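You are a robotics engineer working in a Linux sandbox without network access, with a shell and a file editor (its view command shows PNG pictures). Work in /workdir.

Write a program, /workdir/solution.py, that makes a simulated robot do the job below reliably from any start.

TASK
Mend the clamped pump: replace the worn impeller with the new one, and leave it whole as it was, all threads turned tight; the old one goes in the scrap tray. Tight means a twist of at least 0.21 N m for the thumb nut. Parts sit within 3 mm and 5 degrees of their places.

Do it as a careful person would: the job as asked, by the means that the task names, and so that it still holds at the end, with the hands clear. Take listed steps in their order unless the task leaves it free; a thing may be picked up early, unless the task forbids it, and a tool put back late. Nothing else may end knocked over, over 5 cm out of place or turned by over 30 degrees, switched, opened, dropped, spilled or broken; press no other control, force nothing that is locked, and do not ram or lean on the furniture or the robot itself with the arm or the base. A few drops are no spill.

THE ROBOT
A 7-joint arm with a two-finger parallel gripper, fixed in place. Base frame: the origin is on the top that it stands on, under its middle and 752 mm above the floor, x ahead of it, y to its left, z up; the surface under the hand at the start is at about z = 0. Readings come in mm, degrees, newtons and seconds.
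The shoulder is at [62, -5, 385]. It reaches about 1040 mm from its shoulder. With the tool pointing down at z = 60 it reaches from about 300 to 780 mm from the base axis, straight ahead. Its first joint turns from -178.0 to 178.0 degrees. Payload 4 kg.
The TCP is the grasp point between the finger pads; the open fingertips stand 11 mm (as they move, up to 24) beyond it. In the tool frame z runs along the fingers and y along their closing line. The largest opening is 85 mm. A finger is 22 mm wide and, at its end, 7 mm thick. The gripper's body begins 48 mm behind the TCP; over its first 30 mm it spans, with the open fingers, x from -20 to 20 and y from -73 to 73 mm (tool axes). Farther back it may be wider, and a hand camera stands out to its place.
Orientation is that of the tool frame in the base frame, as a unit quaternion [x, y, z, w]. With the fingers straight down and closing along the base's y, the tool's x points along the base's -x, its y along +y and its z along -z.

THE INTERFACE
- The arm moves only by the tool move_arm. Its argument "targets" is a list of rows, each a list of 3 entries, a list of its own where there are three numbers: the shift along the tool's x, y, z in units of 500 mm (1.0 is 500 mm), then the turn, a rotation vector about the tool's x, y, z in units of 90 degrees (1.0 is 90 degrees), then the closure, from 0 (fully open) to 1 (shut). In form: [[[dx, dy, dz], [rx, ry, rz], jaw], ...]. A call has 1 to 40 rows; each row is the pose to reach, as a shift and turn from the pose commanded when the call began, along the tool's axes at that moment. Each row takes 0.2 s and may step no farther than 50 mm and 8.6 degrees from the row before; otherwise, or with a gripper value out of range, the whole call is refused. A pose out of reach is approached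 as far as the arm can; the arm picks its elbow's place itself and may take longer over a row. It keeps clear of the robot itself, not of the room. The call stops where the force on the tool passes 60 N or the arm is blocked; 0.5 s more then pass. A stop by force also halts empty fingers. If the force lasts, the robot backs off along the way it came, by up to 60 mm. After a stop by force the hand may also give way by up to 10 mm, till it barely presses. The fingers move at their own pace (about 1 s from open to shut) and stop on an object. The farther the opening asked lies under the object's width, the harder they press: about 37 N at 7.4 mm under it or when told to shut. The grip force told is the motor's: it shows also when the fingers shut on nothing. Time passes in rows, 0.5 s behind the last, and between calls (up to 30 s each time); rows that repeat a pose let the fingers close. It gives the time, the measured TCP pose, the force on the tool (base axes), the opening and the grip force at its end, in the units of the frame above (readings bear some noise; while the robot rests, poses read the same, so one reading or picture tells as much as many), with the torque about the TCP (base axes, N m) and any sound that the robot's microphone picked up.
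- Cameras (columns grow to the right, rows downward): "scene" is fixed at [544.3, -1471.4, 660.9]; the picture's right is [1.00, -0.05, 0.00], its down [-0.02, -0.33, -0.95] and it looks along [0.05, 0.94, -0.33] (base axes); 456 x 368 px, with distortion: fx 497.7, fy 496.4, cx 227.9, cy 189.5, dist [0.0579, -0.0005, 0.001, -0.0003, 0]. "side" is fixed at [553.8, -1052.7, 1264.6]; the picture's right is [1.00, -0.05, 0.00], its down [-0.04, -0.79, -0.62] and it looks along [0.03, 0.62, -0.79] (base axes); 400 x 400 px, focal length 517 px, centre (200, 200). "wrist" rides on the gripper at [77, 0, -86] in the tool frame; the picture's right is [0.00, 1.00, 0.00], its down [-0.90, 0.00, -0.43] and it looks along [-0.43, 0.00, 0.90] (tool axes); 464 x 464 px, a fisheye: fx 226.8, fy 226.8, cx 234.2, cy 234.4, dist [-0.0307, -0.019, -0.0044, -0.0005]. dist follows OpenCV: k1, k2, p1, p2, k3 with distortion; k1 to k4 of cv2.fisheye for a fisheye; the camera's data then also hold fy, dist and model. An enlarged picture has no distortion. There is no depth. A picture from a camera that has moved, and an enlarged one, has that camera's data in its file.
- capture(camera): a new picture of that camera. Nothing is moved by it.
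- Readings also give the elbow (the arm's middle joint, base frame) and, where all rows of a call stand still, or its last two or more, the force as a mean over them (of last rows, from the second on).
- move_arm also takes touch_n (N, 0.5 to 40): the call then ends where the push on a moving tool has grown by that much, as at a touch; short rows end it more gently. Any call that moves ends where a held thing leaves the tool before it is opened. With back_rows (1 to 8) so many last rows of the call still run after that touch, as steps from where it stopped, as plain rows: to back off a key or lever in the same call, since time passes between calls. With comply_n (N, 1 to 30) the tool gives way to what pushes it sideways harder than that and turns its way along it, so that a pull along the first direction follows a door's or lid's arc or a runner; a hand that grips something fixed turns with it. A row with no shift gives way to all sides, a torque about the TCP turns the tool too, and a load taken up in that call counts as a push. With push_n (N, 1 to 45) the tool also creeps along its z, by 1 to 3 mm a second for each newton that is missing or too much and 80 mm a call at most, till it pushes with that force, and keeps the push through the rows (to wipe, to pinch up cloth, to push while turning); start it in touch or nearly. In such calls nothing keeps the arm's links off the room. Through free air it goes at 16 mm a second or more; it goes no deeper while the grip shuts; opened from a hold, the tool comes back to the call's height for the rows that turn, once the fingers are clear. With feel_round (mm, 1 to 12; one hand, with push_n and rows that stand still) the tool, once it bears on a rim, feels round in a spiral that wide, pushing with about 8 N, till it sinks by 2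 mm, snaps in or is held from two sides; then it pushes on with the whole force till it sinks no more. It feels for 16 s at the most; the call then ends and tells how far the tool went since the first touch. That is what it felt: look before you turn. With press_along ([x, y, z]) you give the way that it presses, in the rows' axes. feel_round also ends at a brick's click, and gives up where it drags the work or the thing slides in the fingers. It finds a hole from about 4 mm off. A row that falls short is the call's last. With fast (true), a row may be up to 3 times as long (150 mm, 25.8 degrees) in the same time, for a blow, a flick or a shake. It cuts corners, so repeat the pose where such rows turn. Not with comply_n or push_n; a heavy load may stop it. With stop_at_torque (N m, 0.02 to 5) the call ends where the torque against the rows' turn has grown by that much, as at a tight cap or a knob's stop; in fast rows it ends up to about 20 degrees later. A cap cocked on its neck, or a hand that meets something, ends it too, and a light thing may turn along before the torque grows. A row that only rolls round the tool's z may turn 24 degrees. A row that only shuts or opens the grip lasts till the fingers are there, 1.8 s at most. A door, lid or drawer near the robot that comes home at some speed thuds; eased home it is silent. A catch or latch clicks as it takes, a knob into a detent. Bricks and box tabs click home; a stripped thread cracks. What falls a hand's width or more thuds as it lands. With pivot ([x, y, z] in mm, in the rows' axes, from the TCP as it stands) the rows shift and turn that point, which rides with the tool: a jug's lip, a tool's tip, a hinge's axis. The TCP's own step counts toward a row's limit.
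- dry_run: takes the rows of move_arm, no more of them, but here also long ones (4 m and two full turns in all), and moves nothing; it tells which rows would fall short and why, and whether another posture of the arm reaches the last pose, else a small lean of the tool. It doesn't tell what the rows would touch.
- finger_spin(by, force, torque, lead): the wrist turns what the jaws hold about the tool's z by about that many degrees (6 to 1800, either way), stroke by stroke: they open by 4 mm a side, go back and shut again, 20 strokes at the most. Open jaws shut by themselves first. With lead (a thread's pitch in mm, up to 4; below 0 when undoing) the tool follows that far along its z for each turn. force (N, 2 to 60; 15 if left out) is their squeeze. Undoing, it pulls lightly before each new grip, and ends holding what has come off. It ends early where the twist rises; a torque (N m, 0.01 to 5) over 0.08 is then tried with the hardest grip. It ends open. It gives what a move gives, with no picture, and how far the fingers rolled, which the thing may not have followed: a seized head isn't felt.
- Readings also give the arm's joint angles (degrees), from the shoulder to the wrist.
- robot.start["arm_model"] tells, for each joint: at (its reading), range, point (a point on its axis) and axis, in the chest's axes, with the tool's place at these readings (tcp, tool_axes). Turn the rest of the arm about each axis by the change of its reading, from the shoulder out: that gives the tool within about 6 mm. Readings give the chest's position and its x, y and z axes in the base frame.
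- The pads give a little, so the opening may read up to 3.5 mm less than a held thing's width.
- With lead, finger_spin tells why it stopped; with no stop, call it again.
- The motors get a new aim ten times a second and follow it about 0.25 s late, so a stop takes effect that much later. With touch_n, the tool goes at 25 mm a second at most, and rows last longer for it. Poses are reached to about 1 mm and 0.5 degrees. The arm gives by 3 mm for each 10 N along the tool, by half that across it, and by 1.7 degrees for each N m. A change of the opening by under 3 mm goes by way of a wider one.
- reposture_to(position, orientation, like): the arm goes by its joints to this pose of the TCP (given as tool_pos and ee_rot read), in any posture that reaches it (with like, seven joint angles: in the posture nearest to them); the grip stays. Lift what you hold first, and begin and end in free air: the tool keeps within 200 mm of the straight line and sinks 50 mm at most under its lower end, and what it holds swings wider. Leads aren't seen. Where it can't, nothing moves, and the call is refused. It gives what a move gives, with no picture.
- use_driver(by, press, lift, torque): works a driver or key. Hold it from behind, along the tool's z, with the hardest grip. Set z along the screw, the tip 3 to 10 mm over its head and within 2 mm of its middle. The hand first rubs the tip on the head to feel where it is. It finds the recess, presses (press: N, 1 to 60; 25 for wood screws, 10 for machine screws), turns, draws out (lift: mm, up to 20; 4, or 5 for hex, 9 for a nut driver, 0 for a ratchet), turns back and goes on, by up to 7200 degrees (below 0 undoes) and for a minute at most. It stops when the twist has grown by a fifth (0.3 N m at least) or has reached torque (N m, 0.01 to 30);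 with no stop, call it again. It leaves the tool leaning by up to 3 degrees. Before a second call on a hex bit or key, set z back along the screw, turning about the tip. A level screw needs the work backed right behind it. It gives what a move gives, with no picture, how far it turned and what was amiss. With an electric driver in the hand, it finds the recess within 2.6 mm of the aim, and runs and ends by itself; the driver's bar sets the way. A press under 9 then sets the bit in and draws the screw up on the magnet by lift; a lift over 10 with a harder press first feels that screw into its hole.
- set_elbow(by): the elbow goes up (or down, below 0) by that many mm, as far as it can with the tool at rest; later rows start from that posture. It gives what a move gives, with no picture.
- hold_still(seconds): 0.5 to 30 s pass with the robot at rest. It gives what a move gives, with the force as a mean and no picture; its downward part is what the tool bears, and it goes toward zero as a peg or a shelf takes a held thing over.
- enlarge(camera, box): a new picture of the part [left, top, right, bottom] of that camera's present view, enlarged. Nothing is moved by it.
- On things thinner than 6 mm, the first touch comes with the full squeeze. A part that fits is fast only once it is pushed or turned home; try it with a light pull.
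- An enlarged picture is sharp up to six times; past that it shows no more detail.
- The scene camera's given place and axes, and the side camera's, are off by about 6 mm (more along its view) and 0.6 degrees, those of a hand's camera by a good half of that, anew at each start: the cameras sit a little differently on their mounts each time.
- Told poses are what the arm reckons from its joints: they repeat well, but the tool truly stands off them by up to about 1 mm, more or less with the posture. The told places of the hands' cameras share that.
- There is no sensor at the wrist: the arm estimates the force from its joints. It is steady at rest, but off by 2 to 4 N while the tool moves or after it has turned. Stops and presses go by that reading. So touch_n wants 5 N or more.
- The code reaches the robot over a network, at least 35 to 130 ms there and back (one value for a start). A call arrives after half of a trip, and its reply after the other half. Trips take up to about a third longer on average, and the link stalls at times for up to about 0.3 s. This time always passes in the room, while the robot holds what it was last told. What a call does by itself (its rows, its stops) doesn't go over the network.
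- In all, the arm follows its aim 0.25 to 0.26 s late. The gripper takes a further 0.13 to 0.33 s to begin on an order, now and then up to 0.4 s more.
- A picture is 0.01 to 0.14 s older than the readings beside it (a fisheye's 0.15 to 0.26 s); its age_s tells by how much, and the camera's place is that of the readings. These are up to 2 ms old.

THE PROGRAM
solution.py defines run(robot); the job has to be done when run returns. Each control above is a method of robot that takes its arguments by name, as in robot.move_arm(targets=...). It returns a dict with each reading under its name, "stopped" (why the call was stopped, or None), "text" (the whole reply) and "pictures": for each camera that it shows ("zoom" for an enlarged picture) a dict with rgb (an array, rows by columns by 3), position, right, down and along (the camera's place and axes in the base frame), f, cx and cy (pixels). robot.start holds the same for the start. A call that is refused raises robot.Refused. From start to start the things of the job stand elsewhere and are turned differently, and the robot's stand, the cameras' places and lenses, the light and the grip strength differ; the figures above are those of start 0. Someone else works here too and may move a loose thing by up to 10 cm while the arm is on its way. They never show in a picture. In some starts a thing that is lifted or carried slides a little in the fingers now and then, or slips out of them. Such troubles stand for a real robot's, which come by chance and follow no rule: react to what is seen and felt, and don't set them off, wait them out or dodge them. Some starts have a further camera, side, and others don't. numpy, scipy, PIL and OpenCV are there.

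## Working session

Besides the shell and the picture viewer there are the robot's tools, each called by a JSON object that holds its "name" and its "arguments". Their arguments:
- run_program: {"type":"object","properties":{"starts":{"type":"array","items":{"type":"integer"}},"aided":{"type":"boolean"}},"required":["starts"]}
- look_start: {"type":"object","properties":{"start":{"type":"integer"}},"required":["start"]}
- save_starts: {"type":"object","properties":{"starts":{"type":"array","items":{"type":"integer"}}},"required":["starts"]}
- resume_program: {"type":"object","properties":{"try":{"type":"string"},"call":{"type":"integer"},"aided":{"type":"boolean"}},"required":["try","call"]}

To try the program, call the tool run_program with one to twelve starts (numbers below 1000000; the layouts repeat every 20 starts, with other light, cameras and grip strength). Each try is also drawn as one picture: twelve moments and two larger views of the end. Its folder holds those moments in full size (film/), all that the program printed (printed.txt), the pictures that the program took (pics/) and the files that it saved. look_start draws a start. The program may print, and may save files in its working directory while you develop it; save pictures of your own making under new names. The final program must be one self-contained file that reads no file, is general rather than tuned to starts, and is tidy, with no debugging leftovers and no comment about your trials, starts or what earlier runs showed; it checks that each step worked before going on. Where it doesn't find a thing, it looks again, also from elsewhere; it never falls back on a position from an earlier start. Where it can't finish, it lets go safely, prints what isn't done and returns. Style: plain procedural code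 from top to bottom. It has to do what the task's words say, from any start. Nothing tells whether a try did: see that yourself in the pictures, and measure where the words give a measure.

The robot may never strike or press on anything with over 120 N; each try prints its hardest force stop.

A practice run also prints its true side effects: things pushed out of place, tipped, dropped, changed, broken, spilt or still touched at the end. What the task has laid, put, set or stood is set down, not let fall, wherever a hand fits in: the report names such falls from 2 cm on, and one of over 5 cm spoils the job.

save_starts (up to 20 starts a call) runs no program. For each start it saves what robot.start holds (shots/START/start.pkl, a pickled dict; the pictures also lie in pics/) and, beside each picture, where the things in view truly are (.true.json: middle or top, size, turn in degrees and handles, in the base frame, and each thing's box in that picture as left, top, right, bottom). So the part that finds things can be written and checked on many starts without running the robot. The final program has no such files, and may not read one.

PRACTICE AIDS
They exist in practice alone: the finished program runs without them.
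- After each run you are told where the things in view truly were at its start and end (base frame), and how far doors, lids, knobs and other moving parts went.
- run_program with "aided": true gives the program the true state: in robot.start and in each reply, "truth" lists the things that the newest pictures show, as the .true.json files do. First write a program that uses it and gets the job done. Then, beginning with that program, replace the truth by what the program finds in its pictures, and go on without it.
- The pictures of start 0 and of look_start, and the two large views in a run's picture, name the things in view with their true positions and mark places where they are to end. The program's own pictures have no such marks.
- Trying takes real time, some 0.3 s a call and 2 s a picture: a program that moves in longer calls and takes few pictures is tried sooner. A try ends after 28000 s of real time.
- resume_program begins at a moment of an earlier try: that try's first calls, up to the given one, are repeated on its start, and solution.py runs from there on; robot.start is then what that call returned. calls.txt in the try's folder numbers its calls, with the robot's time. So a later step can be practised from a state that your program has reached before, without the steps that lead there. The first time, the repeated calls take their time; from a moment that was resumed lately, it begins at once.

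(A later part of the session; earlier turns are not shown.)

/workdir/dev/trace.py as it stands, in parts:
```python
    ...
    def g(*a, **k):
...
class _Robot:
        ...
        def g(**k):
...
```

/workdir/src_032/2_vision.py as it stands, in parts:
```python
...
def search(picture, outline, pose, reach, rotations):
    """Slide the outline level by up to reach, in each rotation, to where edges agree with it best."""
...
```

View /tmp/a.png

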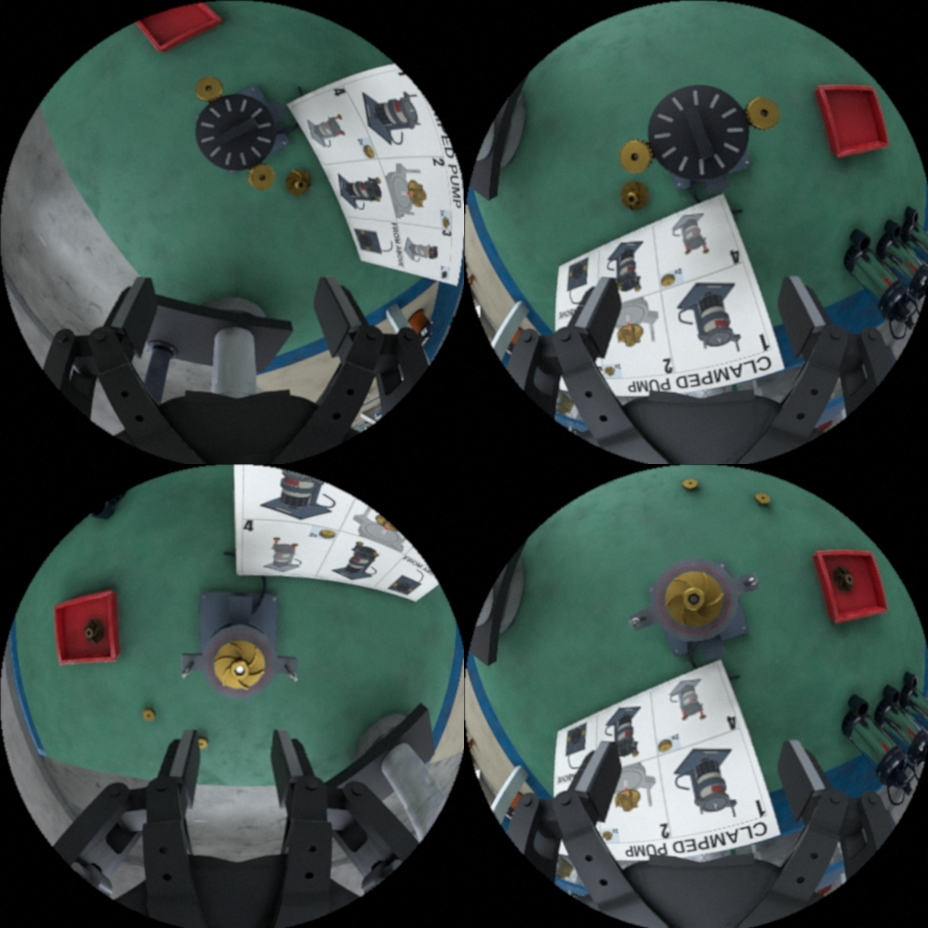

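```bash
cd /workdir && n=$(grep -n "> put_on (cover" runs/032_start47/log.txt | head -1 | cut -d: -f1); sed -n "$n,+95p" runs/032_start47/log.txt | grep -v refine | cut -c1-210
```

```text
> put_on (cover) #192 t=382.8 real=413
> pick_up (cover) #192 t=382.8 real=413
= grasp_for (cover ([409.2 489.8 0.0] <u 144.2 t0.0,0.0>) ()) -> (([409.2 489.8 58.0] <d 54.2 t-0.0,-0.0>) 10.00)
   #193 move_a10 t=385.7 ([409.5 489.4 112.7] <d 54.3 t-0.1,0.1>) F[-1.5 0.6 -1.7] Tz-0.08 g25.9/0 q[40, 61, -31, 70, 32, 57, -21] ez589 
   #194 move_a1 t=386.5 ([409.2 489.5 113.2] <d 54.3 t0.1,0.1>) F[-1.9 1.3 -1.6] Tz-0.08 g25.9/0 q[40, 61, -31, 70, 32, 57, -21] ez590 
= fit_upright (pic195 cover [409.2 489.8 0.0] 18) -> ([409.2 489.5 0.0] <u -35.9 t0.0,0.0>)
= grasp_for (cover ([409.2 489.5 0.0] <u -35.9 t0.0,0.0>) () ([409.2 489.8 58.0] <d 54.2 t-0.0,-0.0>)) -> (([409.2 489.5 58.0] <d 54.1 t-0.0,-0.0>) 10.00)
   #196 move_a7 t=388.8 ([410.0 489.8 81.5] <d 54.3 t0.1,0.1>) F[-0.2 0.8 0.9] Tz0.12 g25.9/0 q[40, 64, -30, 70, 33, 54, -21] ez572 
   #197 move_a1 t=389.6 ([409.0 490.3 82.8] <d 54.3 t0.1,0.1>) F[0.2 0.9 0.8] Tz0.01 g25.9/0 q[40, 64, -30, 70, 33, 54, -21] ez573 
   #198 move_a1 t=390.4 ([409.6 488.9 81.7] <d 54.3 t0.1,0.1>) F[-0.1 1.0 1.0] Tz0.01 g25.9/0 q[40, 64, -30, 70, 33, 54, -21] ez573 
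   #199 move_a1 t=391.1 ([409.4 488.9 81.8] <d 54.3 t0.1,0.1>) F[-0.2 0.9 1.0] Tz0.01 g25.9/0 q[40, 64, -30, 70, 33, 54, -21] ez573 
   #200 move_a1 t=391.9 ([409.2 490.0 82.5] <d 53.6 t-0.3,-0.4>) F[0.4 1.0 0.6] Tz0.04 g25.9/0 q[41, 64, -29, 70, 33, 54, -22] ez574 
   #201 move_a1 t=392.7 ([409.1 490.3 82.5] <d 54.3 t0.1,0.1>) F[0.2 1.0 1.3] Tz0.03 g25.9/0 q[40, 64, -30, 70, 33, 54, -21] ez573 
   #202 move_a9 t=395.1 ([408.9 489.4 57.2] <d 54.3 t0.1,0.1>) F[-0.4 -0.4 2.1] Tz-0.09 g25.9/0 q[41, 66, -29, 70, 34, 52, -22] ez558 
= lower (([409.2 489.5 58.0] <d 54.1 t-0.0,-0.0>) 10) -> -0.80
   #203 move_a1 t=396.5 ([409.1 489.5 57.5] <d 54.3 t0.1,0.1>) F[-0.7 -0.6 1.6] Tz-0.07 g0.0/34 q[41, 66, -29, 70, 34, 52, -22] ez558 
   #204 move_a1 t=397.3 ([409.1 489.5 57.6] <d 54.1 t0.1,0.1>) F[-0.5 -0.4 1.6] Tz-0.08 g0.0/34 q[41, 66, -29, 70, 34, 52, -22] ez558 
   #205 move_a1 t=398.6 ([409.1 489.5 57.6] <d 54.3 t0.1,0.1>) F[-0.5 -0.4 1.6] Tz-0.07 g25.9/0 q[41, 66, -29, 70, 34, 52, -22] ez558 
= take_hold (cover ([409.2 489.5 0.0] <u -35.9 t0.0,0.0>) 10.00) -> False
   #206 move_a6 t=400.4 ([408.9 489.4 112.8] <d 54.1 t0.0,0.2>) F[0.0 -0.2 -0.1] Tz0.06 g25.9/0 q[40, 61, -31, 70, 33, 57, -21] ez590 
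= grasp_for (cover ([409.2 489.5 0.0] <u -35.9 t0.0,0.0>) (([409.2 489.5 58.0] <d 54.1 t-0.0,-0.0>))) -> (([363.1 522.9 32.0] <d 144.1 t0.0,-0.0>) 19.00)
   #207 move_a13 t=403.8 ([363.8 523.2 86.8] <d 143.9 t0.0,-0.4>) F[-0.6 -2.0 4.4] Tz-0.18 g34.8/0 q[40, 69, -47, 69, 51, 62, 54] ez539 
   #208 move_a1 t=404.6 ([363.1 522.7 86.7] <d 143.9 t0.0,-0.4>) F[-0.9 -1.8 4.1] Tz-0.19 g34.8/0 q[40, 69, -47, 69, 51, 62, 54] ez540 
> look_for (cover) #209 t=404.6 real=431
   #210 move_a19 t=410.1 ([364.9 427.2 319.2] <d 54.7 t-0.1,-0.1>) F[0.2 -1.9 1.3] Tz0.03 g34.8/0 q[34, 38, -37, 76, 23, 73, -17] ez718 
   #211 move_a1 t=410.9 ([364.6 427.3 319.0] <d 54.7 t-0.1,-0.1>) F[0.7 -2.0 1.2] Tz-0.01 g34.8/0 q[34, 38, -37, 76, 23, 73, -17] ez718 
= guesses_in (pic212 cover ([409.2 489.5 0.0] <u -35.9 t0.0,0.0>)) -> (([451.9 436.2 0.0] <u 0.0 t0.0,0.0>) ([58.2 602.1 0.0] <u 0.0 t0.0,0.0>) ([-43.5 599.7 0.0] <u 0.0 t0.0,0.0>))
= fit_upright (pic213 cover [451.9 436.2 0.0] 25) -> ([451.6 436.3 -0.0] <u -34.1 t0.0,0.0>)
= look_for  -> ([451.6 436.3 -0.0] <u -34.1 t0.0,0.0>)
= grasp_for (cover ([451.6 436.3 -0.0] <u -34.1 t0.0,0.0>) (([409.2 489.5 58.0] <d 54.1 t-0.0,-0.0>))) -> (([404.4 468.2 32.0] <d -34.1 t-0.0,0.0>) 19.00)
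   #214 move_a20 t=417.1 ([403.9 468.4 87.3] <d -34.2 t0.3,0.2>) F[1.7 -0.6 -0.3] Tz0.08 g34.8/0 q[50, 57, -7, 76, 8, 46, -93] ez612 
   #215 move_a1 t=417.8 ([403.9 468.4 87.2] <d -34.2 t0.3,0.2>) F[1.7 -0.8 -0.4] Tz0.06 g34.8/0 q[50, 57, -7, 76, 8, 46, -93] ez612 
= fit_upright (pic216 cover [451.6 436.3 -0.0] 18) -> ([451.1 436.9 -0.0] <u -34.1 t0.0,0.0>)
= grasp_for (cover ([451.1 436.9 -0.0] <u -34.1 t0.0,0.0>) (([409.2 489.5 58.0] <d 54.1 t-0.0,-0.0>)) ([404.4 468.2 32.0] <d -34.1 t-0.0,0.0>)) -> (([403.9 468.9 32.0] <d -34.1 t-0.0,0.0>) 19.00)
   #217 move_a7 t=420.1 ([403.3 468.9 56.2] <d -34.2 t-0.2,0.1>) F[0.4 -1.5 0.0] Tz0.06 g34.8/0 q[50, 61, -6, 76, 8, 44, -94] ez592 
   #218 move_a1 t=420.9 ([403.3 469.0 56.4] <d -34.2 t-0.2,0.1>) F[0.2 -1.5 0.1] Tz0.09 g34.8/0 q[50, 61, -6, 76, 8, 44, -94] ez592 
   #219 move_a1 t=421.7 ([403.3 469.1 56.5] <d -34.2 t-0.2,0.1>) F[0.1 -1.6 0.1] Tz0.06 g34.8/0 q[50, 61, -6, 76, 8, 44, -94] ez592 
   #220 move_a1 t=422.4 ([404.3 468.2 56.4] <d -34.2 t-0.2,0.1>) F[-0.2 -1.2 -0.2] Tz0.08 g34.8/0 q[50, 61, -6, 76, 8, 44, -93] ez592 
   #221 move_a1 t=423.3 ([404.0 468.3 55.6] <d -34.2 t0.2,-0.3>) F[-1.3 -1.0 -0.2] Tz0.02 g34.8/0 q[50, 60, -6, 77, 8, 43, -94] ez593 
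   #222 move_a1 t=424.1 ([404.6 469.6 55.8] <d -34.2 t0.2,-0.3>) F[-1.3 -1.0 -0.6] Tz-0.01 g34.8/0 q[50, 60, -6, 76, 8, 43, -94] ez593 
   #223 move_a8 t=426.3 ([403.7 468.5 31.9] <d -34.2 t-0.2,0.1>) F[0.8 0.1 -0.1] Tz0.03 g34.8/0 q[50, 63, -7, 76, 10, 42, -95] ez575 
= lower (([403.9 468.9 32.0] <d -34.1 t-0.0,0.0>) 10) -> -0.10
   #224 move_a1 t=427.7 ([403.7 468.5 31.7] <d -34.1 t-0.1,-0.1>) F[0.6 0.2 0.8] Tz0.03 g18.9/42 q[50, 63, -7, 76, 10, 42, -95] ez575 
= take_hold (cover ([451.1 436.9 -0.0] <u -34.1 t0.0,0.0>) 19.00) -> True
> draw_off (15.00) #224 t=427.7 real=451
   #225 move_a3 t=428.9 ([404.0 468.8 46.6] <d -34.2 t-0.2,0.1>) F[0.0 1.2 -1.1] Tz-0.08 g18.9/42 q[50, 62, -8, 76, 10, 43, -95] ez585 
> park () #225 t=428.9 real=452
= free_spot (cover 150) -> [410.0 490.0 0.0]
= placing_hand ([410.0 490.0 0.0]) -> ([377.2 443.5 31.7] <d 54.5 t0.1,-0.1>)
   #226 move_a25 t=434.7 ([376.8 443.4 86.5] <d 54.6 t0.1,-0.1>) F[0.7 1.8 1.0] Tz-0.04 g18.9/42 q[40, 57, -26, 85, 32, 45, -23] ez615 
   #227 move_a1 t=435.5 ([376.8 443.6 87.0] <d 54.4 t0.1,-0.1>) F[0.5 1.5 1.0] Tz-0.08 g18.9/42 q[40, 57, -26, 85, 32, 45, -24] ez615 
= fit_freely (pic228 cover list21 8) -> ([410.0 490.6 55.4] <u 54.6 t0.0,-0.0>)
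= check_grip () -> True
= grip ([57.5 -0.3 31.7] <d -0.2 t0.1,-0.0>) part ([410.0 490.6 55.4] <u 54.6 t0.0,-0.0>) [('strainer cover', [410.0, 490.0, 79.0], 55.0, 0)]
= placing_hand ([410.0 490.0 0.0]) -> ([376.8 443.0 31.7] <d 54.5 t0.0,-0.1>)
   #229 move_a1 t=436.7 ([376.7 443.6 86.9] <d 54.4 t0.1,-0.1>) F[0.4 1.6 1.1] Tz-0.08 g18.9/42 q[40, 57, -26, 85, 32, 45, -24] ez615 
> put_down (([376.8 443.0 31.7] <d 54.5 t0.0,-0.1>) [410.0 490.0 0.0] 4.50) #229 t=436.7 real=462
   #230 move_a22 t=441.6 ([376.5 442.0 31.9] <d 54.4 t0.1,-0.1>) F[0.7 -3.6 0.9] Tz0.05 g18.9/42 q[41, 63, -24, 85, 35, 40, -26] ez580 stopped in row 21: touch
= lower (([376.8 443.0 31.7] <d 54.5 t0.0,-0.1>) 7) -> 0.22
   #231 move_a1 t=442.7 ([377.0 443.0 31.7] <d 54.4 t0.1,-0.1>) F[0.9 -3.4 0.4] Tz0.03 g32.7/0 q[41, 63, -24, 84, 35, 40, -26] ez579 
   #232 move_a4 t=444.2 ([376.2 442.4 86.2] <d 54.4 t0.1,-0.1>) F[-0.6 -1.5 -0.8] Tz0.08 g32.7/0 q[40, 57, -27, 85, 32, 45, -24] ez615 
= put_down  -> True
> pick_up (cover) #232 t=444.2 real=469
= grasp_for (cover ([409.7 489.0 0.0] <u 54.6 t0.0,0.0>) ()) -> (([409.7 489.0 58.0] <d -35.4 t-0.0,0.0>) 10.00)
   #233 move_a13 t=447.5 ([410.1 489.8 113.1] <d -35.1 t0.1,0.1>) F[-0.4 -1.0 -2.6] Tz-0.02 g25.7/0 q[51, 57, -6, 70, 6, 52, -93] ez613 
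   #234 move_a1 t=448.3 ([410.2 489.7 113.2] <d -35.2 t0.1,0.1>) F[-0.5 -1.0 -2.0] Tz0.02 g25.7/0 q[51, 57, -6, 70, 6, 52, -93] ez613 
= fit_upright (pic235 cover [409.7 489.0 0.0] 18) -> ([409.9 489.4 -0.0] <u 54.5 t0.0,0.0>)
= grasp_for (cover ([409.9 489.4 -0.0] <u 54.5 t0.0,0.0>) () ([409.7 489.0 58.0] <d -35.4 t-0.0,0.0>)) -> (([409.9 489.4 58.0] <d -35.5 t-0.0,0.0>) 10.00)
   #236 move_a7 t=450.6 ([410.2 489.2 81.1] <d -35.7 t0.2,0.2>) F[1.0 0.2 0.4] Tz0.06 g25.7/0 q[52, 60, -5, 71, 6, 49, -94] ez595 
   #237 move_a8 t=452.8 ([410.0 489.6 58.2] <d -35.7 t0.2,0.2>) F[-0.2 0.7 -0.5] Tz-0.05 g25.7/0 q[52, 62, -5, 71, 6, 47, -94] ez581 
= lower (([409.9 489.4 58.0] <d -35.5 t-0.0,0.0>) 10) -> 0.20
   #238 move_a1 t=454.4 ([409.5 489.8 58.1] <d -35.4 t-0.1,-0.2>) F[0.4 -0.3 0.5] Tz-0.15 g10.0/41 q[52, 62, -5, 71, 6, 47, -94] ez581 
= take_hold (cover ([409.9 489.4 -0.0] <u 54.5 t0.0,0.0>) 10.00) -> True
> draw_off (15.00) #238 t=454.4 real=477
   #239 move_a4 t=455.8 ([409.2 489.5 73.5] <d -35.4 t-0.0,-0.1>) F[-1.3 -0.2 -1.7] Tz0.01 g10.0/42 q[52, 61, -5, 71, 6, 48, -94] ez591 
> slide_on (([469.9 265.3 172.0] <u 179.9 t0.0,0.0>) 215.00 15) #239 t=455.8 real=478
   #240 move_a23 t=461.2 ([470.5 265.3 298.1] <d 90.0 t0.2,0.0>) F[-0.9 -0.4 1.6] Tz0.03 g10.0/42 q[7, 37, -43, 86, 26, 68, 35] ez725 
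   #241 move_a6 t=462.9 ([469.4 265.3 283.3] <d 89.8 t0.1,0.1>) F[-0.1 -1.1 -0.7] Tz0.06 g10.0/42 q[7, 38, -42, 88, 27, 65, 35] ez721 
= lower (([469.8 264.8 283.1] <d 90.0 t0.2,0.1>) 10) -> 0.20
   #242 move_a1 t=463.7 ([469.6 265.3 283.6] <d 89.8 t0.1,0.1>) F[-0.1 -1.0 -0.6] Tz0.04 g10.0/42 q[7, 38, -43, 88, 27, 65, 35] ez721 
= fit_freely (pic243 cover list21 8) -> ([469.8 266.2 225.4] <u 179.7 t-0.2,0.1>)
= check_grip () -> True
= grip ([0.8 0.2 58.2] <d -89.9 t0.1,-0.3>) part ([469.8 266.2 225.4] <u 179.7 t-0.2,0.1>) [('strainer cover', [470.0, 266.0, 249.0], 180.0, 0)]
   #244 move_a2 t=464.9 ([469.9 265.1 277.5] <d 89.8 t0.2,-0.0>) F[-1.0 -0.1 -0.1] Tz-0.08 g10.0/42 q[7, 38, -42, 88, 27, 64, 34] ez720 
   #245 move_a1 t=465.7 ([469.8 264.9 277.5] <d 89.8 t0.1,0.1>) F[-0.6 -0.1 -0.2] Tz-0.07 g10.0/42 q[7, 38, -42, 88, 27, 64, 34] ez720 
   #246 move_a1 t=466.5 ([469.1 263.8 277.3] <d 89.8 t0.1,0.1>) F[-0.6 0.7 -0.5] Tz-0.06 g10.0/42 q[7, 38, -42, 88, 27, 64, 34] ez720 
   #247 move_a1 t=467.3 ([468.9 263.6 277.0] <d 90.4 t0.5,-0.2>) F[-0.9 0.7 -1.2] Tz0.05 g10.0/42 q[7, 38, -43, 89, 27, 64, 35] ez721 
   #248 move_a1 t=468.1 ([469.8 264.9 276.6] <d 89.9 t0.6,-0.2>) F[-0.6 0.7 -1.8] Tz0.02 g10.0/42 q[7, 38, -42, 89, 27, 64, 34] ez721 
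```

```bash
cd /workdir && grep -n "> tighten" -A22 runs/032_start45/log.txt | grep -v refine | cut -c1-260
```

```text
423:> tighten (first nut) #277 t=537.0 real=570
424-   #278 move_a12 t=542.2 ([247.9 480.6 231.2] <d 178.7 t-0.0,-0.1>) F[-0.1 0.4 -1.2] Tz0.25 g38.4/0 q[38, 52, -59, 86, 47, 69, 74] ez648 
425-   #279 move_a1 t=543.6 ([248.0 481.3 231.5] <d 178.7 t0.1,-0.1>) F[0.5 2.5 0.0] Tz0.21 g27.6/41 q[38, 52, -59, 85, 47, 69, 74] ez648 
426-   #280 move_a20 t=547.8 ([248.3 481.6 231.2] <d 83.1 t-0.1,-0.1>) F[-3.6 -0.5 1.3] Tz0.29 g27.6/41 q[48, 43, -36, 86, 28, 60, -8] ez693 stopped in row 12: the torque grew by the amount asked; the commanded pose is now the measured one
427-   #281 move_a7 t=549.8 ([248.5 481.6 231.1] <d 43.3 t-0.2,-0.1>) F[-4.5 -1.5 0.7] Tz0.31 g27.6/41 q[54, 41, -26, 86, 20, 58, -41] ez705 
428-   #282 move_a8 t=553.1 ([248.1 480.8 231.0] <d 179.0 t0.1,-0.0>) F[0.6 1.3 0.9] Tz0.05 g38.4/0 q[35, 58, -71, 85, 56, 76, 68] ez610 
429-   #283 move_a1 t=554.5 ([248.3 481.3 231.1] <d 179.0 t0.2,-0.0>) F[0.5 2.2 0.8] Tz-0.05 g27.6/41 q[35, 58, -71, 85, 56, 76, 68] ez610 
430-   #284 move_a20 t=556.5 ([248.3 481.3 231.0] <d 136.9 t0.2,-0.1>) F[-2.9 0.3 0.4] Tz0.17 g27.6/41 q[37, 54, -62, 86, 49, 71, 31] ez638 stopped in row 6: the torque grew by the amount asked; the commanded pose is now the measured one
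431-   #285 move_a7 t=558.5 ([248.4 481.5 230.7] <d 97.2 t0.0,-0.2>) F[-3.1 -1.0 -0.6] Tz0.32 g28.1/41 q[40, 50, -54, 85, 42, 67, -4] ez661 
432-   #286 move_a6 t=561.1 ([248.6 481.2 230.6] <d 178.7 t0.1,-0.1>) F[-0.6 0.5 -0.6] Tz0.14 g38.4/0 q[34, 61, -75, 85, 59, 79, 66] ez595 
433-   #287 move_a1 t=562.5 ([248.5 481.3 230.5] <d 178.7 t-0.0,-0.1>) F[-0.5 0.5 0.1] Tz0.18 g28.1/40 q[34, 61, -75, 85, 59, 79, 66] ez595 
434-   #288 move_a20 t=563.6 ([248.7 481.3 230.4] <d 170.2 t0.1,-0.2>) F[0.1 -0.4 -0.7] Tz-0.31 g27.6/41 q[34, 60, -73, 85, 58, 78, 59] ez601 stopped in row 4: the torque grew by the amount asked; the commanded pose is now the measured one
435-   #289 move_a7 t=565.6 ([248.0 481.3 230.2] <d 131.1 t-0.0,-0.1>) F[-0.9 -0.2 -0.7] Tz0.27 g27.6/40 q[36, 56, -66, 85, 52, 73, 23] ez626 
436-   #290 move_a1 t=566.9 ([248.2 481.3 230.5] <d 131.1 t-0.0,-0.1>) F[-1.4 -1.3 -0.7] Tz0.14 g41.6/0 q[36, 56, -66, 85, 52, 73, 23] ez627 
437-> confirm_seat (first nut ([248.0 481.1 204.0] <u 0.0 t0.0,0.0>)) #290 t=566.9 real=607
438-   #291 move_a4 t=568.2 ([248.6 481.1 265.9] <d 131.1 t-0.0,-0.1>) F[-1.5 -1.2 -1.1] Tz0.0 g41.6/0 q[36, 53, -67, 83, 49, 77, 25] ez643 
439-   #292 move_a1 t=569.0 ([248.4 481.1 265.7] <d 131.1 t-0.0,-0.1>) F[-1.6 -1.0 -0.5] Tz-0.02 g41.6/0 q[36, 53, -67, 83, 49, 77, 25] ez643 
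442-= fit_upright (pic293 nut [248.0 481.1 204.0] 6) -> ([247.6 480.9 204.0] <u -2.1 t0.0,0.0>)
443-> screw_on (second nut) #293 t=569.0 real=610
444-> pick_up (second nut) #293 t=569.0 real=610
445-= grasp_for (second nut ([459.6 430.0 0.0] <u -127.4 t0.0,0.0>) ()) -> (([459.6 430.0 27.0] <d 52.6 t-0.0,-0.0>) 27.70)
--
497:> tighten (second nut) #329 t=677.2 real=732
498-   #330 move_a12 t=681.6 ([323.9 557.3 231.0] <d 174.6 t0.1,-0.1>) F[-0.1 -0.9 1.3] Tz0.03 g38.4/0 q[46, 59, -49, 60, 42, 77, 87] ez607 
499-   #331 move_a1 t=683.0 ([323.9 557.7 231.2] <d 174.5 t0.2,-0.1>) F[0.2 0.8 0.8] Tz0.04 g28.1/41 q[46, 59, -49, 60, 42, 77, 87] ez608 
500-   #332 move_a20 t=686.4 ([324.5 558.2 231.1] <d 98.1 t0.2,-0.2>) F[-3.3 -0.8 0.2] Tz0.26 g28.1/41 q[51, 54, -32, 60, 27, 72, 18] ez633 stopped in row 10: the torque grew by the amount asked; the commanded pose is now the measured one
501-   #333 move_a7 t=688.4 ([324.9 558.2 231.0] <d 58.2 t0.0,-0.3>) F[-3.6 -2.7 1.0] Tz0.4 g28.1/41 q[55, 53, -23, 60, 20, 71, -18] ez643 
502-   #334 move_a8 t=691.5 ([324.5 557.2 230.8] <d 174.7 t0.2,-0.4>) F[0.5 -1.0 -0.6] Tz0.03 g38.8/0 q[43, 62, -58, 60, 50, 80, 83] ez589 
503-   #335 move_a1 t=692.9 ([324.5 557.5 230.9] <d 174.7 t0.2,-0.4>) F[1.1 0.5 0.0] Tz0.05 g27.6/41 q[43, 62, -58, 60, 49, 80, 83] ez589 
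504-   #336 move_a20 t=696.1 ([324.6 557.3 230.7] <d 95.9 t0.2,0.0>) F[-3.6 -2.1 1.5] Tz-0.1 g27.6/41 q[48, 57, -41, 60, 35, 75, 12] ez620 stopped in row 10: the torque grew by the amount asked; the commanded pose is now the measured one
505-   #337 move_a7 t=698.1 ([324.6 557.6 230.5] <d 56.8 t0.2,0.1>) F[-4.0 -2.1 1.8] Tz0.62 g27.6/40 q[51, 54, -32, 60, 27, 72, -23] ez633 
506-   #338 move_a8 t=701.4 ([324.7 557.4 230.8] <d 175.1 t-0.2,0.2>) F[0.4 0.0 0.1] Tz0.03 g38.4/0 q[42, 65, -64, 59, 55, 84, 82] ez570 
507-   #339 move_a1 t=702.8 ([324.7 557.7 231.0] <d 175.1 t-0.2,0.1>) F[0.7 1.5 1.2] Tz0.05 g28.1/41 q[42, 65, -64, 59, 55, 84, 82] ez570 
508-   #340 move_a20 t=705.4 ([324.4 557.7 230.7] <d 134.1 t-0.0,-0.1>) F[-2.6 -2.4 1.1] Tz-0.2 g28.1/40 q[43, 62, -58, 59, 49, 80, 43] ez588 stopped in row 7: the torque grew by the amount asked; the commanded pose is now the measured one
509-   #341 move_a7 t=707.4 ([324.6 557.9 230.4] <d 95.4 t-0.2,0.1>) F[-2.4 -1.7 0.5] Tz0.4 g27.6/41 q[45, 60, -51, 59, 43, 78, 7] ez601 
510-   #342 move_a6 t=710.3 ([324.4 557.4 230.9] <d 175.2 t0.2,0.1>) F[-0.1 -0.4 0.2] Tz-0.2 g38.8/0 q[42, 65, -66, 60, 56, 84, 81] ez569 
511-   #343 move_a1 t=711.8 ([324.4 557.6 230.8] <d 175.2 t0.2,0.1>) F[0.4 0.6 1.0] Tz-0.3 g27.6/40 q[42, 65, -66, 60, 56, 84, 81] ez569 
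512-   #344 move_a20 t=712.9 ([324.8 557.5 230.8] <d 172.1 t0.2,0.1>) F[0.3 1.5 1.1] Tz0.0 g28.1/41 q[42, 64, -65, 60, 55, 83, 79] ez571 stopped in row 3: the torque grew by the amount asked; the commanded pose is now the measured one
513-   #345 move_a7 t=714.8 ([323.8 558.4 230.5] <d 133.2 t0.1,-0.0>) F[-0.9 0.6 -0.1] Tz0.52 g28.1/40 q[43, 62, -58, 60, 50, 81, 42] ez586 
514-   #346 move_a1 t=716.0 ([324.1 557.4 230.8] <d 132.7 t0.1,-0.0>) F[-2.5 -0.8 -0.2] Tz0.21 g41.6/0 q[43, 62, -58, 60, 50, 80, 41] ez587 
515-> confirm_seat (second nut ([324.6 557.3 204.0] <u 0.0 t0.0,0.0>)) #346 t=716.0 real=807
516-   #347 move_a4 t=717.3 ([323.7 557.5 266.3] <d 132.7 t0.2,-0.2>) F[-2.7 -1.2 0.1] Tz0.18 g41.6/0 q[44, 60, -59, 57, 48, 84, 43] ez602 
517-   #348 move_a1 t=718.1 ([323.8 557.3 265.8] <d 132.7 t0.1,-0.0>) F[-2.0 -0.7 0.8] Tz0.2 g41.6/0 q[44, 60, -59, 57, 48, 84, 43] ez601 
```

```bash
cd /workdir && cat > dev/tight.py <<'E'
import sys,glob,re
for run in sys.argv[1:]:
  for f in sorted(glob.glob(f'runs/{run}_start*/log.txt')):
    L=open(f).read().split('\n')
    out=[]
    for i,l in enumerate(L):
        if l.startswith('> tighten'):
            s=[];j=i+1;prev=None;g=None
            while L[j].startswith('   #'):
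                m=re.search(r'move_a(\d+) .*<d (-?[\d.]+).* g([\d.]+)/(\d+)',L[j])
                if m:
                    y=float(m[2])
                    if m[1]=='20':
                        s.append(f"{(prev-y)%360:.0f}{'T' if 'torque grew' in L[j] else ''}"); g=m[4]
                    prev=y
                j+=1
            out.append(f'g{g} '+' '.join(s))
    print(f.split('/')[1],' | '.join(out))
E
python3 dev/tight.py 029 030 031 032; grep -h "g2[78]\.[0-9]/[0-9]*" -o -m3 runs/*/log.txt | cut -d/ -f2 | sort -n | uniq -c
```

```text
030_start1 
031_start11 g37 180 15T | g37 180 1T
031_start21 g43 180 31T 12T | g42 180 4T
031_start22 g47 180 8T | g46 180 14T
031_start23 g36 180 8T | g36 108T 64T 11T
031_start26 g42 180 2T | g42 180 2T
031_start27 g35 180 6T | g34 180T 6T
031_start28 g35 180 2T | g35 180 8T
031_start29 g41 180 15T | g41 180 15T
031_start30 g36 180 3T | g37 180 2T
031_start32 g39 180 10T | g39 180 2T
031_start35 g43 164T 12T | g42 180 11T
031_start5 g38 180 11T | g38 180 180 24T
032_start40 g38 180 14T | g38 180 17T
032_start41 g44 180 5T | g45 180 11T
032_start42 
032_start43 g39 180 2T | g39 180 8T
032_start44 g37 180 5T | g36 180 15T
032_start45 g41 96T 42T 8T | g41 76T 79T 41T 3T
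032_start46 g40 180 12T | g39 180 33T 11T
032_start47 g42 180 2T | g42 180 8T
032_start48 g47 180 5T | g48 180 53T 11T
032_start49 g40 180 18T | g39 180 10T
032_start50 g47 180 36T 1T | g46 180 13T
032_start51 g39 180 8T | g39 180 4T
      4 34
     13 35
      9 36
     17 37
     21 38
      8 39
     13 40
     11 41
     13 42
      6 43
      2 44
      9 45
      4 46
     10 47
      1 48
      3 49
```

```bash
cd /workdir && ls runs/032_start45 | grep -v pkl; ls runs/032_start45/pics | tail -5; grep -n "thumb nut" runs/032_start45/log.txt | cut -c1-260; cat dev/trace.py 2>/dev/null | head -90; cat dev/build.sh
```

```text
calls.txt
film
film.png
log.txt
pics
printed.txt
solution.py
339_zoom.png
349_zoom.json
349_zoom.png
395_zoom.json
395_zoom.png
106:= grip ([-0.3 -0.3 28.5] <d 178.6 t0.1,0.3>) part ([79.6 479.1 53.6] <u -90.9 t0.3,0.1>) [('thumb nut', [80.0, 480.0, 62.0], -9.0, 0), ('thumb nut', [324.0, 558.0, 212.0], 45.0, 0)]
165:= grip ([-1.7 0.1 27.5] <d 174.6 t0.2,0.7>) part ([459.1 428.8 54.6] <u -127.4 t0.8,-0.3>) [('thumb nut', [80.0, 481.0, 8.0], -9.0, 0), ('thumb nut', [460.0, 430.0, 63.0], -40.0, 0)]
394:= grip ([0.4 -0.3 27.5] <d 90.4 t-0.8,0.4>) part ([247.8 480.5 224.9] <u 88.2 t0.7,0.5>) [('thumb nut', [248.0, 481.0, 233.0], 76.0, 1), ('thumb nut', [460.0, 431.0, 8.0], -40.0, 0)]
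471:= grip ([0.1 -0.2 27.7] <d 44.8 t-0.9,0.1>) part ([324.0 557.3 224.0] <u 129.7 t0.6,0.1>) [('thumb nut', [248.0, 482.0, 212.0], 47.0, 0), ('thumb nut', [324.0, 558.0, 233.0], 87.0, 0)]


# ==== development tracing
import pickle as _pk, time as _time, sys as _sys
np.set_printoptions(precision=2, suppress=True, linewidth=200)
_T = {'n': 0, 'depth': 0, 't0': _time.time(), 'truth': None, 'fits': []}
def _fmt(v):
    if isinstance(v, Rotation):
        up = UP if v.apply(UP)[2] > 0 else -UP
        t, y = tilt_and_yaw(v, up); return f"<{'u' if up[2]>0 else 'd'} {y:.1f} t{t[0]:.1f},{t[1]:.1f}>"
    if isinstance(v, dict): return f"pic{v.get('n','')}"
    if isinstance(v, np.ndarray): return '[' + ' '.join(f'{x:.1f}' for x in v.ravel()) + ']' if v.size < 8 else 'arr'
    if isinstance(v, (tuple, list)): return '(' + ' '.join(_fmt(x) for x in v) + ')' if len(v) < 5 else f'list{len(v)}'
    if isinstance(v, (float, np.floating)): return f'{v:.2f}'
    return 'fn' if callable(v) else str(v)
def _wrapf(name, enter=False, save=False):
    if name not in globals(): return
    f = globals()[name]
    def g(*a, **k):
        if save:
            _pk.dump({k_: v for k_, v in state.items() if k_ != 'robot'}, open(f"state_{_T['n']}.pkl", 'wb'))
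        if enter: print(f"> {name} {_fmt(a)} #{_T['n']} t={state['reading']['t']} real={_time.time()-_T['t0']:.0f}")
        if name == 'fit_silhouettes': _pk.dump((a, _T['truth']), open(f"sil_{_T['n']}.pkl", 'wb'))
        try: r = f(*a, **k)
        except Exception as e:
            if enter: print(f"! {name} {type(e).__name__} {e}")
            raise
        if r is not None: print(f"= {name} {_fmt(a) if not enter else ''} -> {_fmt(r)}")
        if name == 'check_grip':
            print('= grip', _fmt(state['grip']), 'part', _fmt(compose(tool(), state['grip'])), _truth(state['held']))
        if name == 'calibrate': print('= mount', state['mount_error'])
        return r
    g.__name__ = name; globals()[name] = g
def _truth(name):
    return [(t['name'], t['centre'], t['yaw'], t.get('tilt')) for t in _T['truth'] or [] if name and name.split()[-1] in t['name'] and 'centre' in t]
class _Robot:
    def __init__(s, r): s.r = r; s.start = r.start; s.Refused = r.Refused
    def __getattr__(s, n):
        def g(**k):
            r = getattr(s.r, n)(**k); _T['n'] += 1
            if r.get('pictures'):
                _T['truth'] = r.get('truth')
                for p in r['pictures'].values(): p['n'] = _T['n']
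            if 'tool_pos' in r:
                extra = [l for l in r['text'].split('\n') if not l.startswith(('t:', 'tool_pos', 'ee_rot', 'ft_force', 'wrist_t', 'finger_gap', 'gripper_f', 'joint', 'chest', 'elbow', 'mean force'))]
                extra = ' | '.join(extra).replace("the force on the tool changed by as much as was asked; the commanded pose now lies on the row's line, as far along as the tool got", 'touch')
                print(f"   #{_T['n']} {n[:6]}{len(k.get('targets', []))} t={r['t']} {_fmt((np.array(r['tool_pos']), Rotation.from_quat(r['ee_rot'])))} F{_fmt(np.array(r['ft_force']))} Tz{r['wrist_torque'][2]} g{r['finger_gap']}/{r['gripper_force']:.0f} q{np.round(r['joint angles']).astype(int).tolist()} ez{r['elbow'][2]:.0f} {extra}")
            return r
        return g
def _install():
    for n in ('find take_off measure scrap put_on screw_on recover tighten').split(): _wrapf(n, True, True)
    for n in ('look_for examine pick_up park unscrew slide_on put_down draw_off start_thread confirm_seat withdraw').split(): _wrapf(n, True)
    for n in ('sight_pump calibrate fit_upright check_grip lower free_spot tray_in tray_is_in_place lies_in_tray take_hold fit_freely fit_silhouettes grasp_for placing_hand guesses_in with_post_behind').split(): _wrapf(n)
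    f = refine
    def g(picture, outline, pose, *a, **k):
        r = f(picture, outline, pose, *a, **k)
        kind = ([n for n, o in OUTLINE.items() if o is outline] + ['?'])[0]
        print(f"  . refine pic{picture.get('n')} {kind} {_fmt(r)}")
        if kind != '?': _pk.dump((picture, kind, pose, r, _sys._getframe(1).f_code.co_name, _T['truth']), open(f"fit_{picture.get('n', 0):04d}.pkl", 'wb'))
        return r
    globals()['refine'] = g
_run = run
def run(robot):
    _install()
    import io, contextlib, traceback
    with open('log.txt', 'w', buffering=1) as f, contextlib.redirect_stdout(f):
        try: _run(_Robot(robot))
        except Exception: print('CRASH', traceback.format_exc())
    L = open('log.txt').read().split('\n')
    print('\n'.join([l[:110] for l in L if l[:1] not in ' >=!' or l.startswith(tuple('! '+n+' ' for n in 'find take_off measure scrap put_on screw_on recover'.split()))][-8:]))
    print('real time', round(_time.time() - _T['t0']))
def _resume(robot, file, n):
    _install(); _T['n'] = n
    state.update(_pk.load(open(file, 'rb'))); state['robot'] = _Robot(robot)
    if 'pump' in state:
        state['places']['pump'] = state.pop('pump'); state['camera'] = state.pop('first_picture'); state['felt'] = []
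        note_place('pump', with_post_behind(state['places']['pump']))
# build.sh [final | extra-file]
cd /workdir; cat src/[0-9]*.py > solution.py
if [ "$1" != final ]; then cat dev/trace.py $1 >> solution.py; fi
python3 -c "import runpy; runpy.run_path('/workdir/solution.py')"
```

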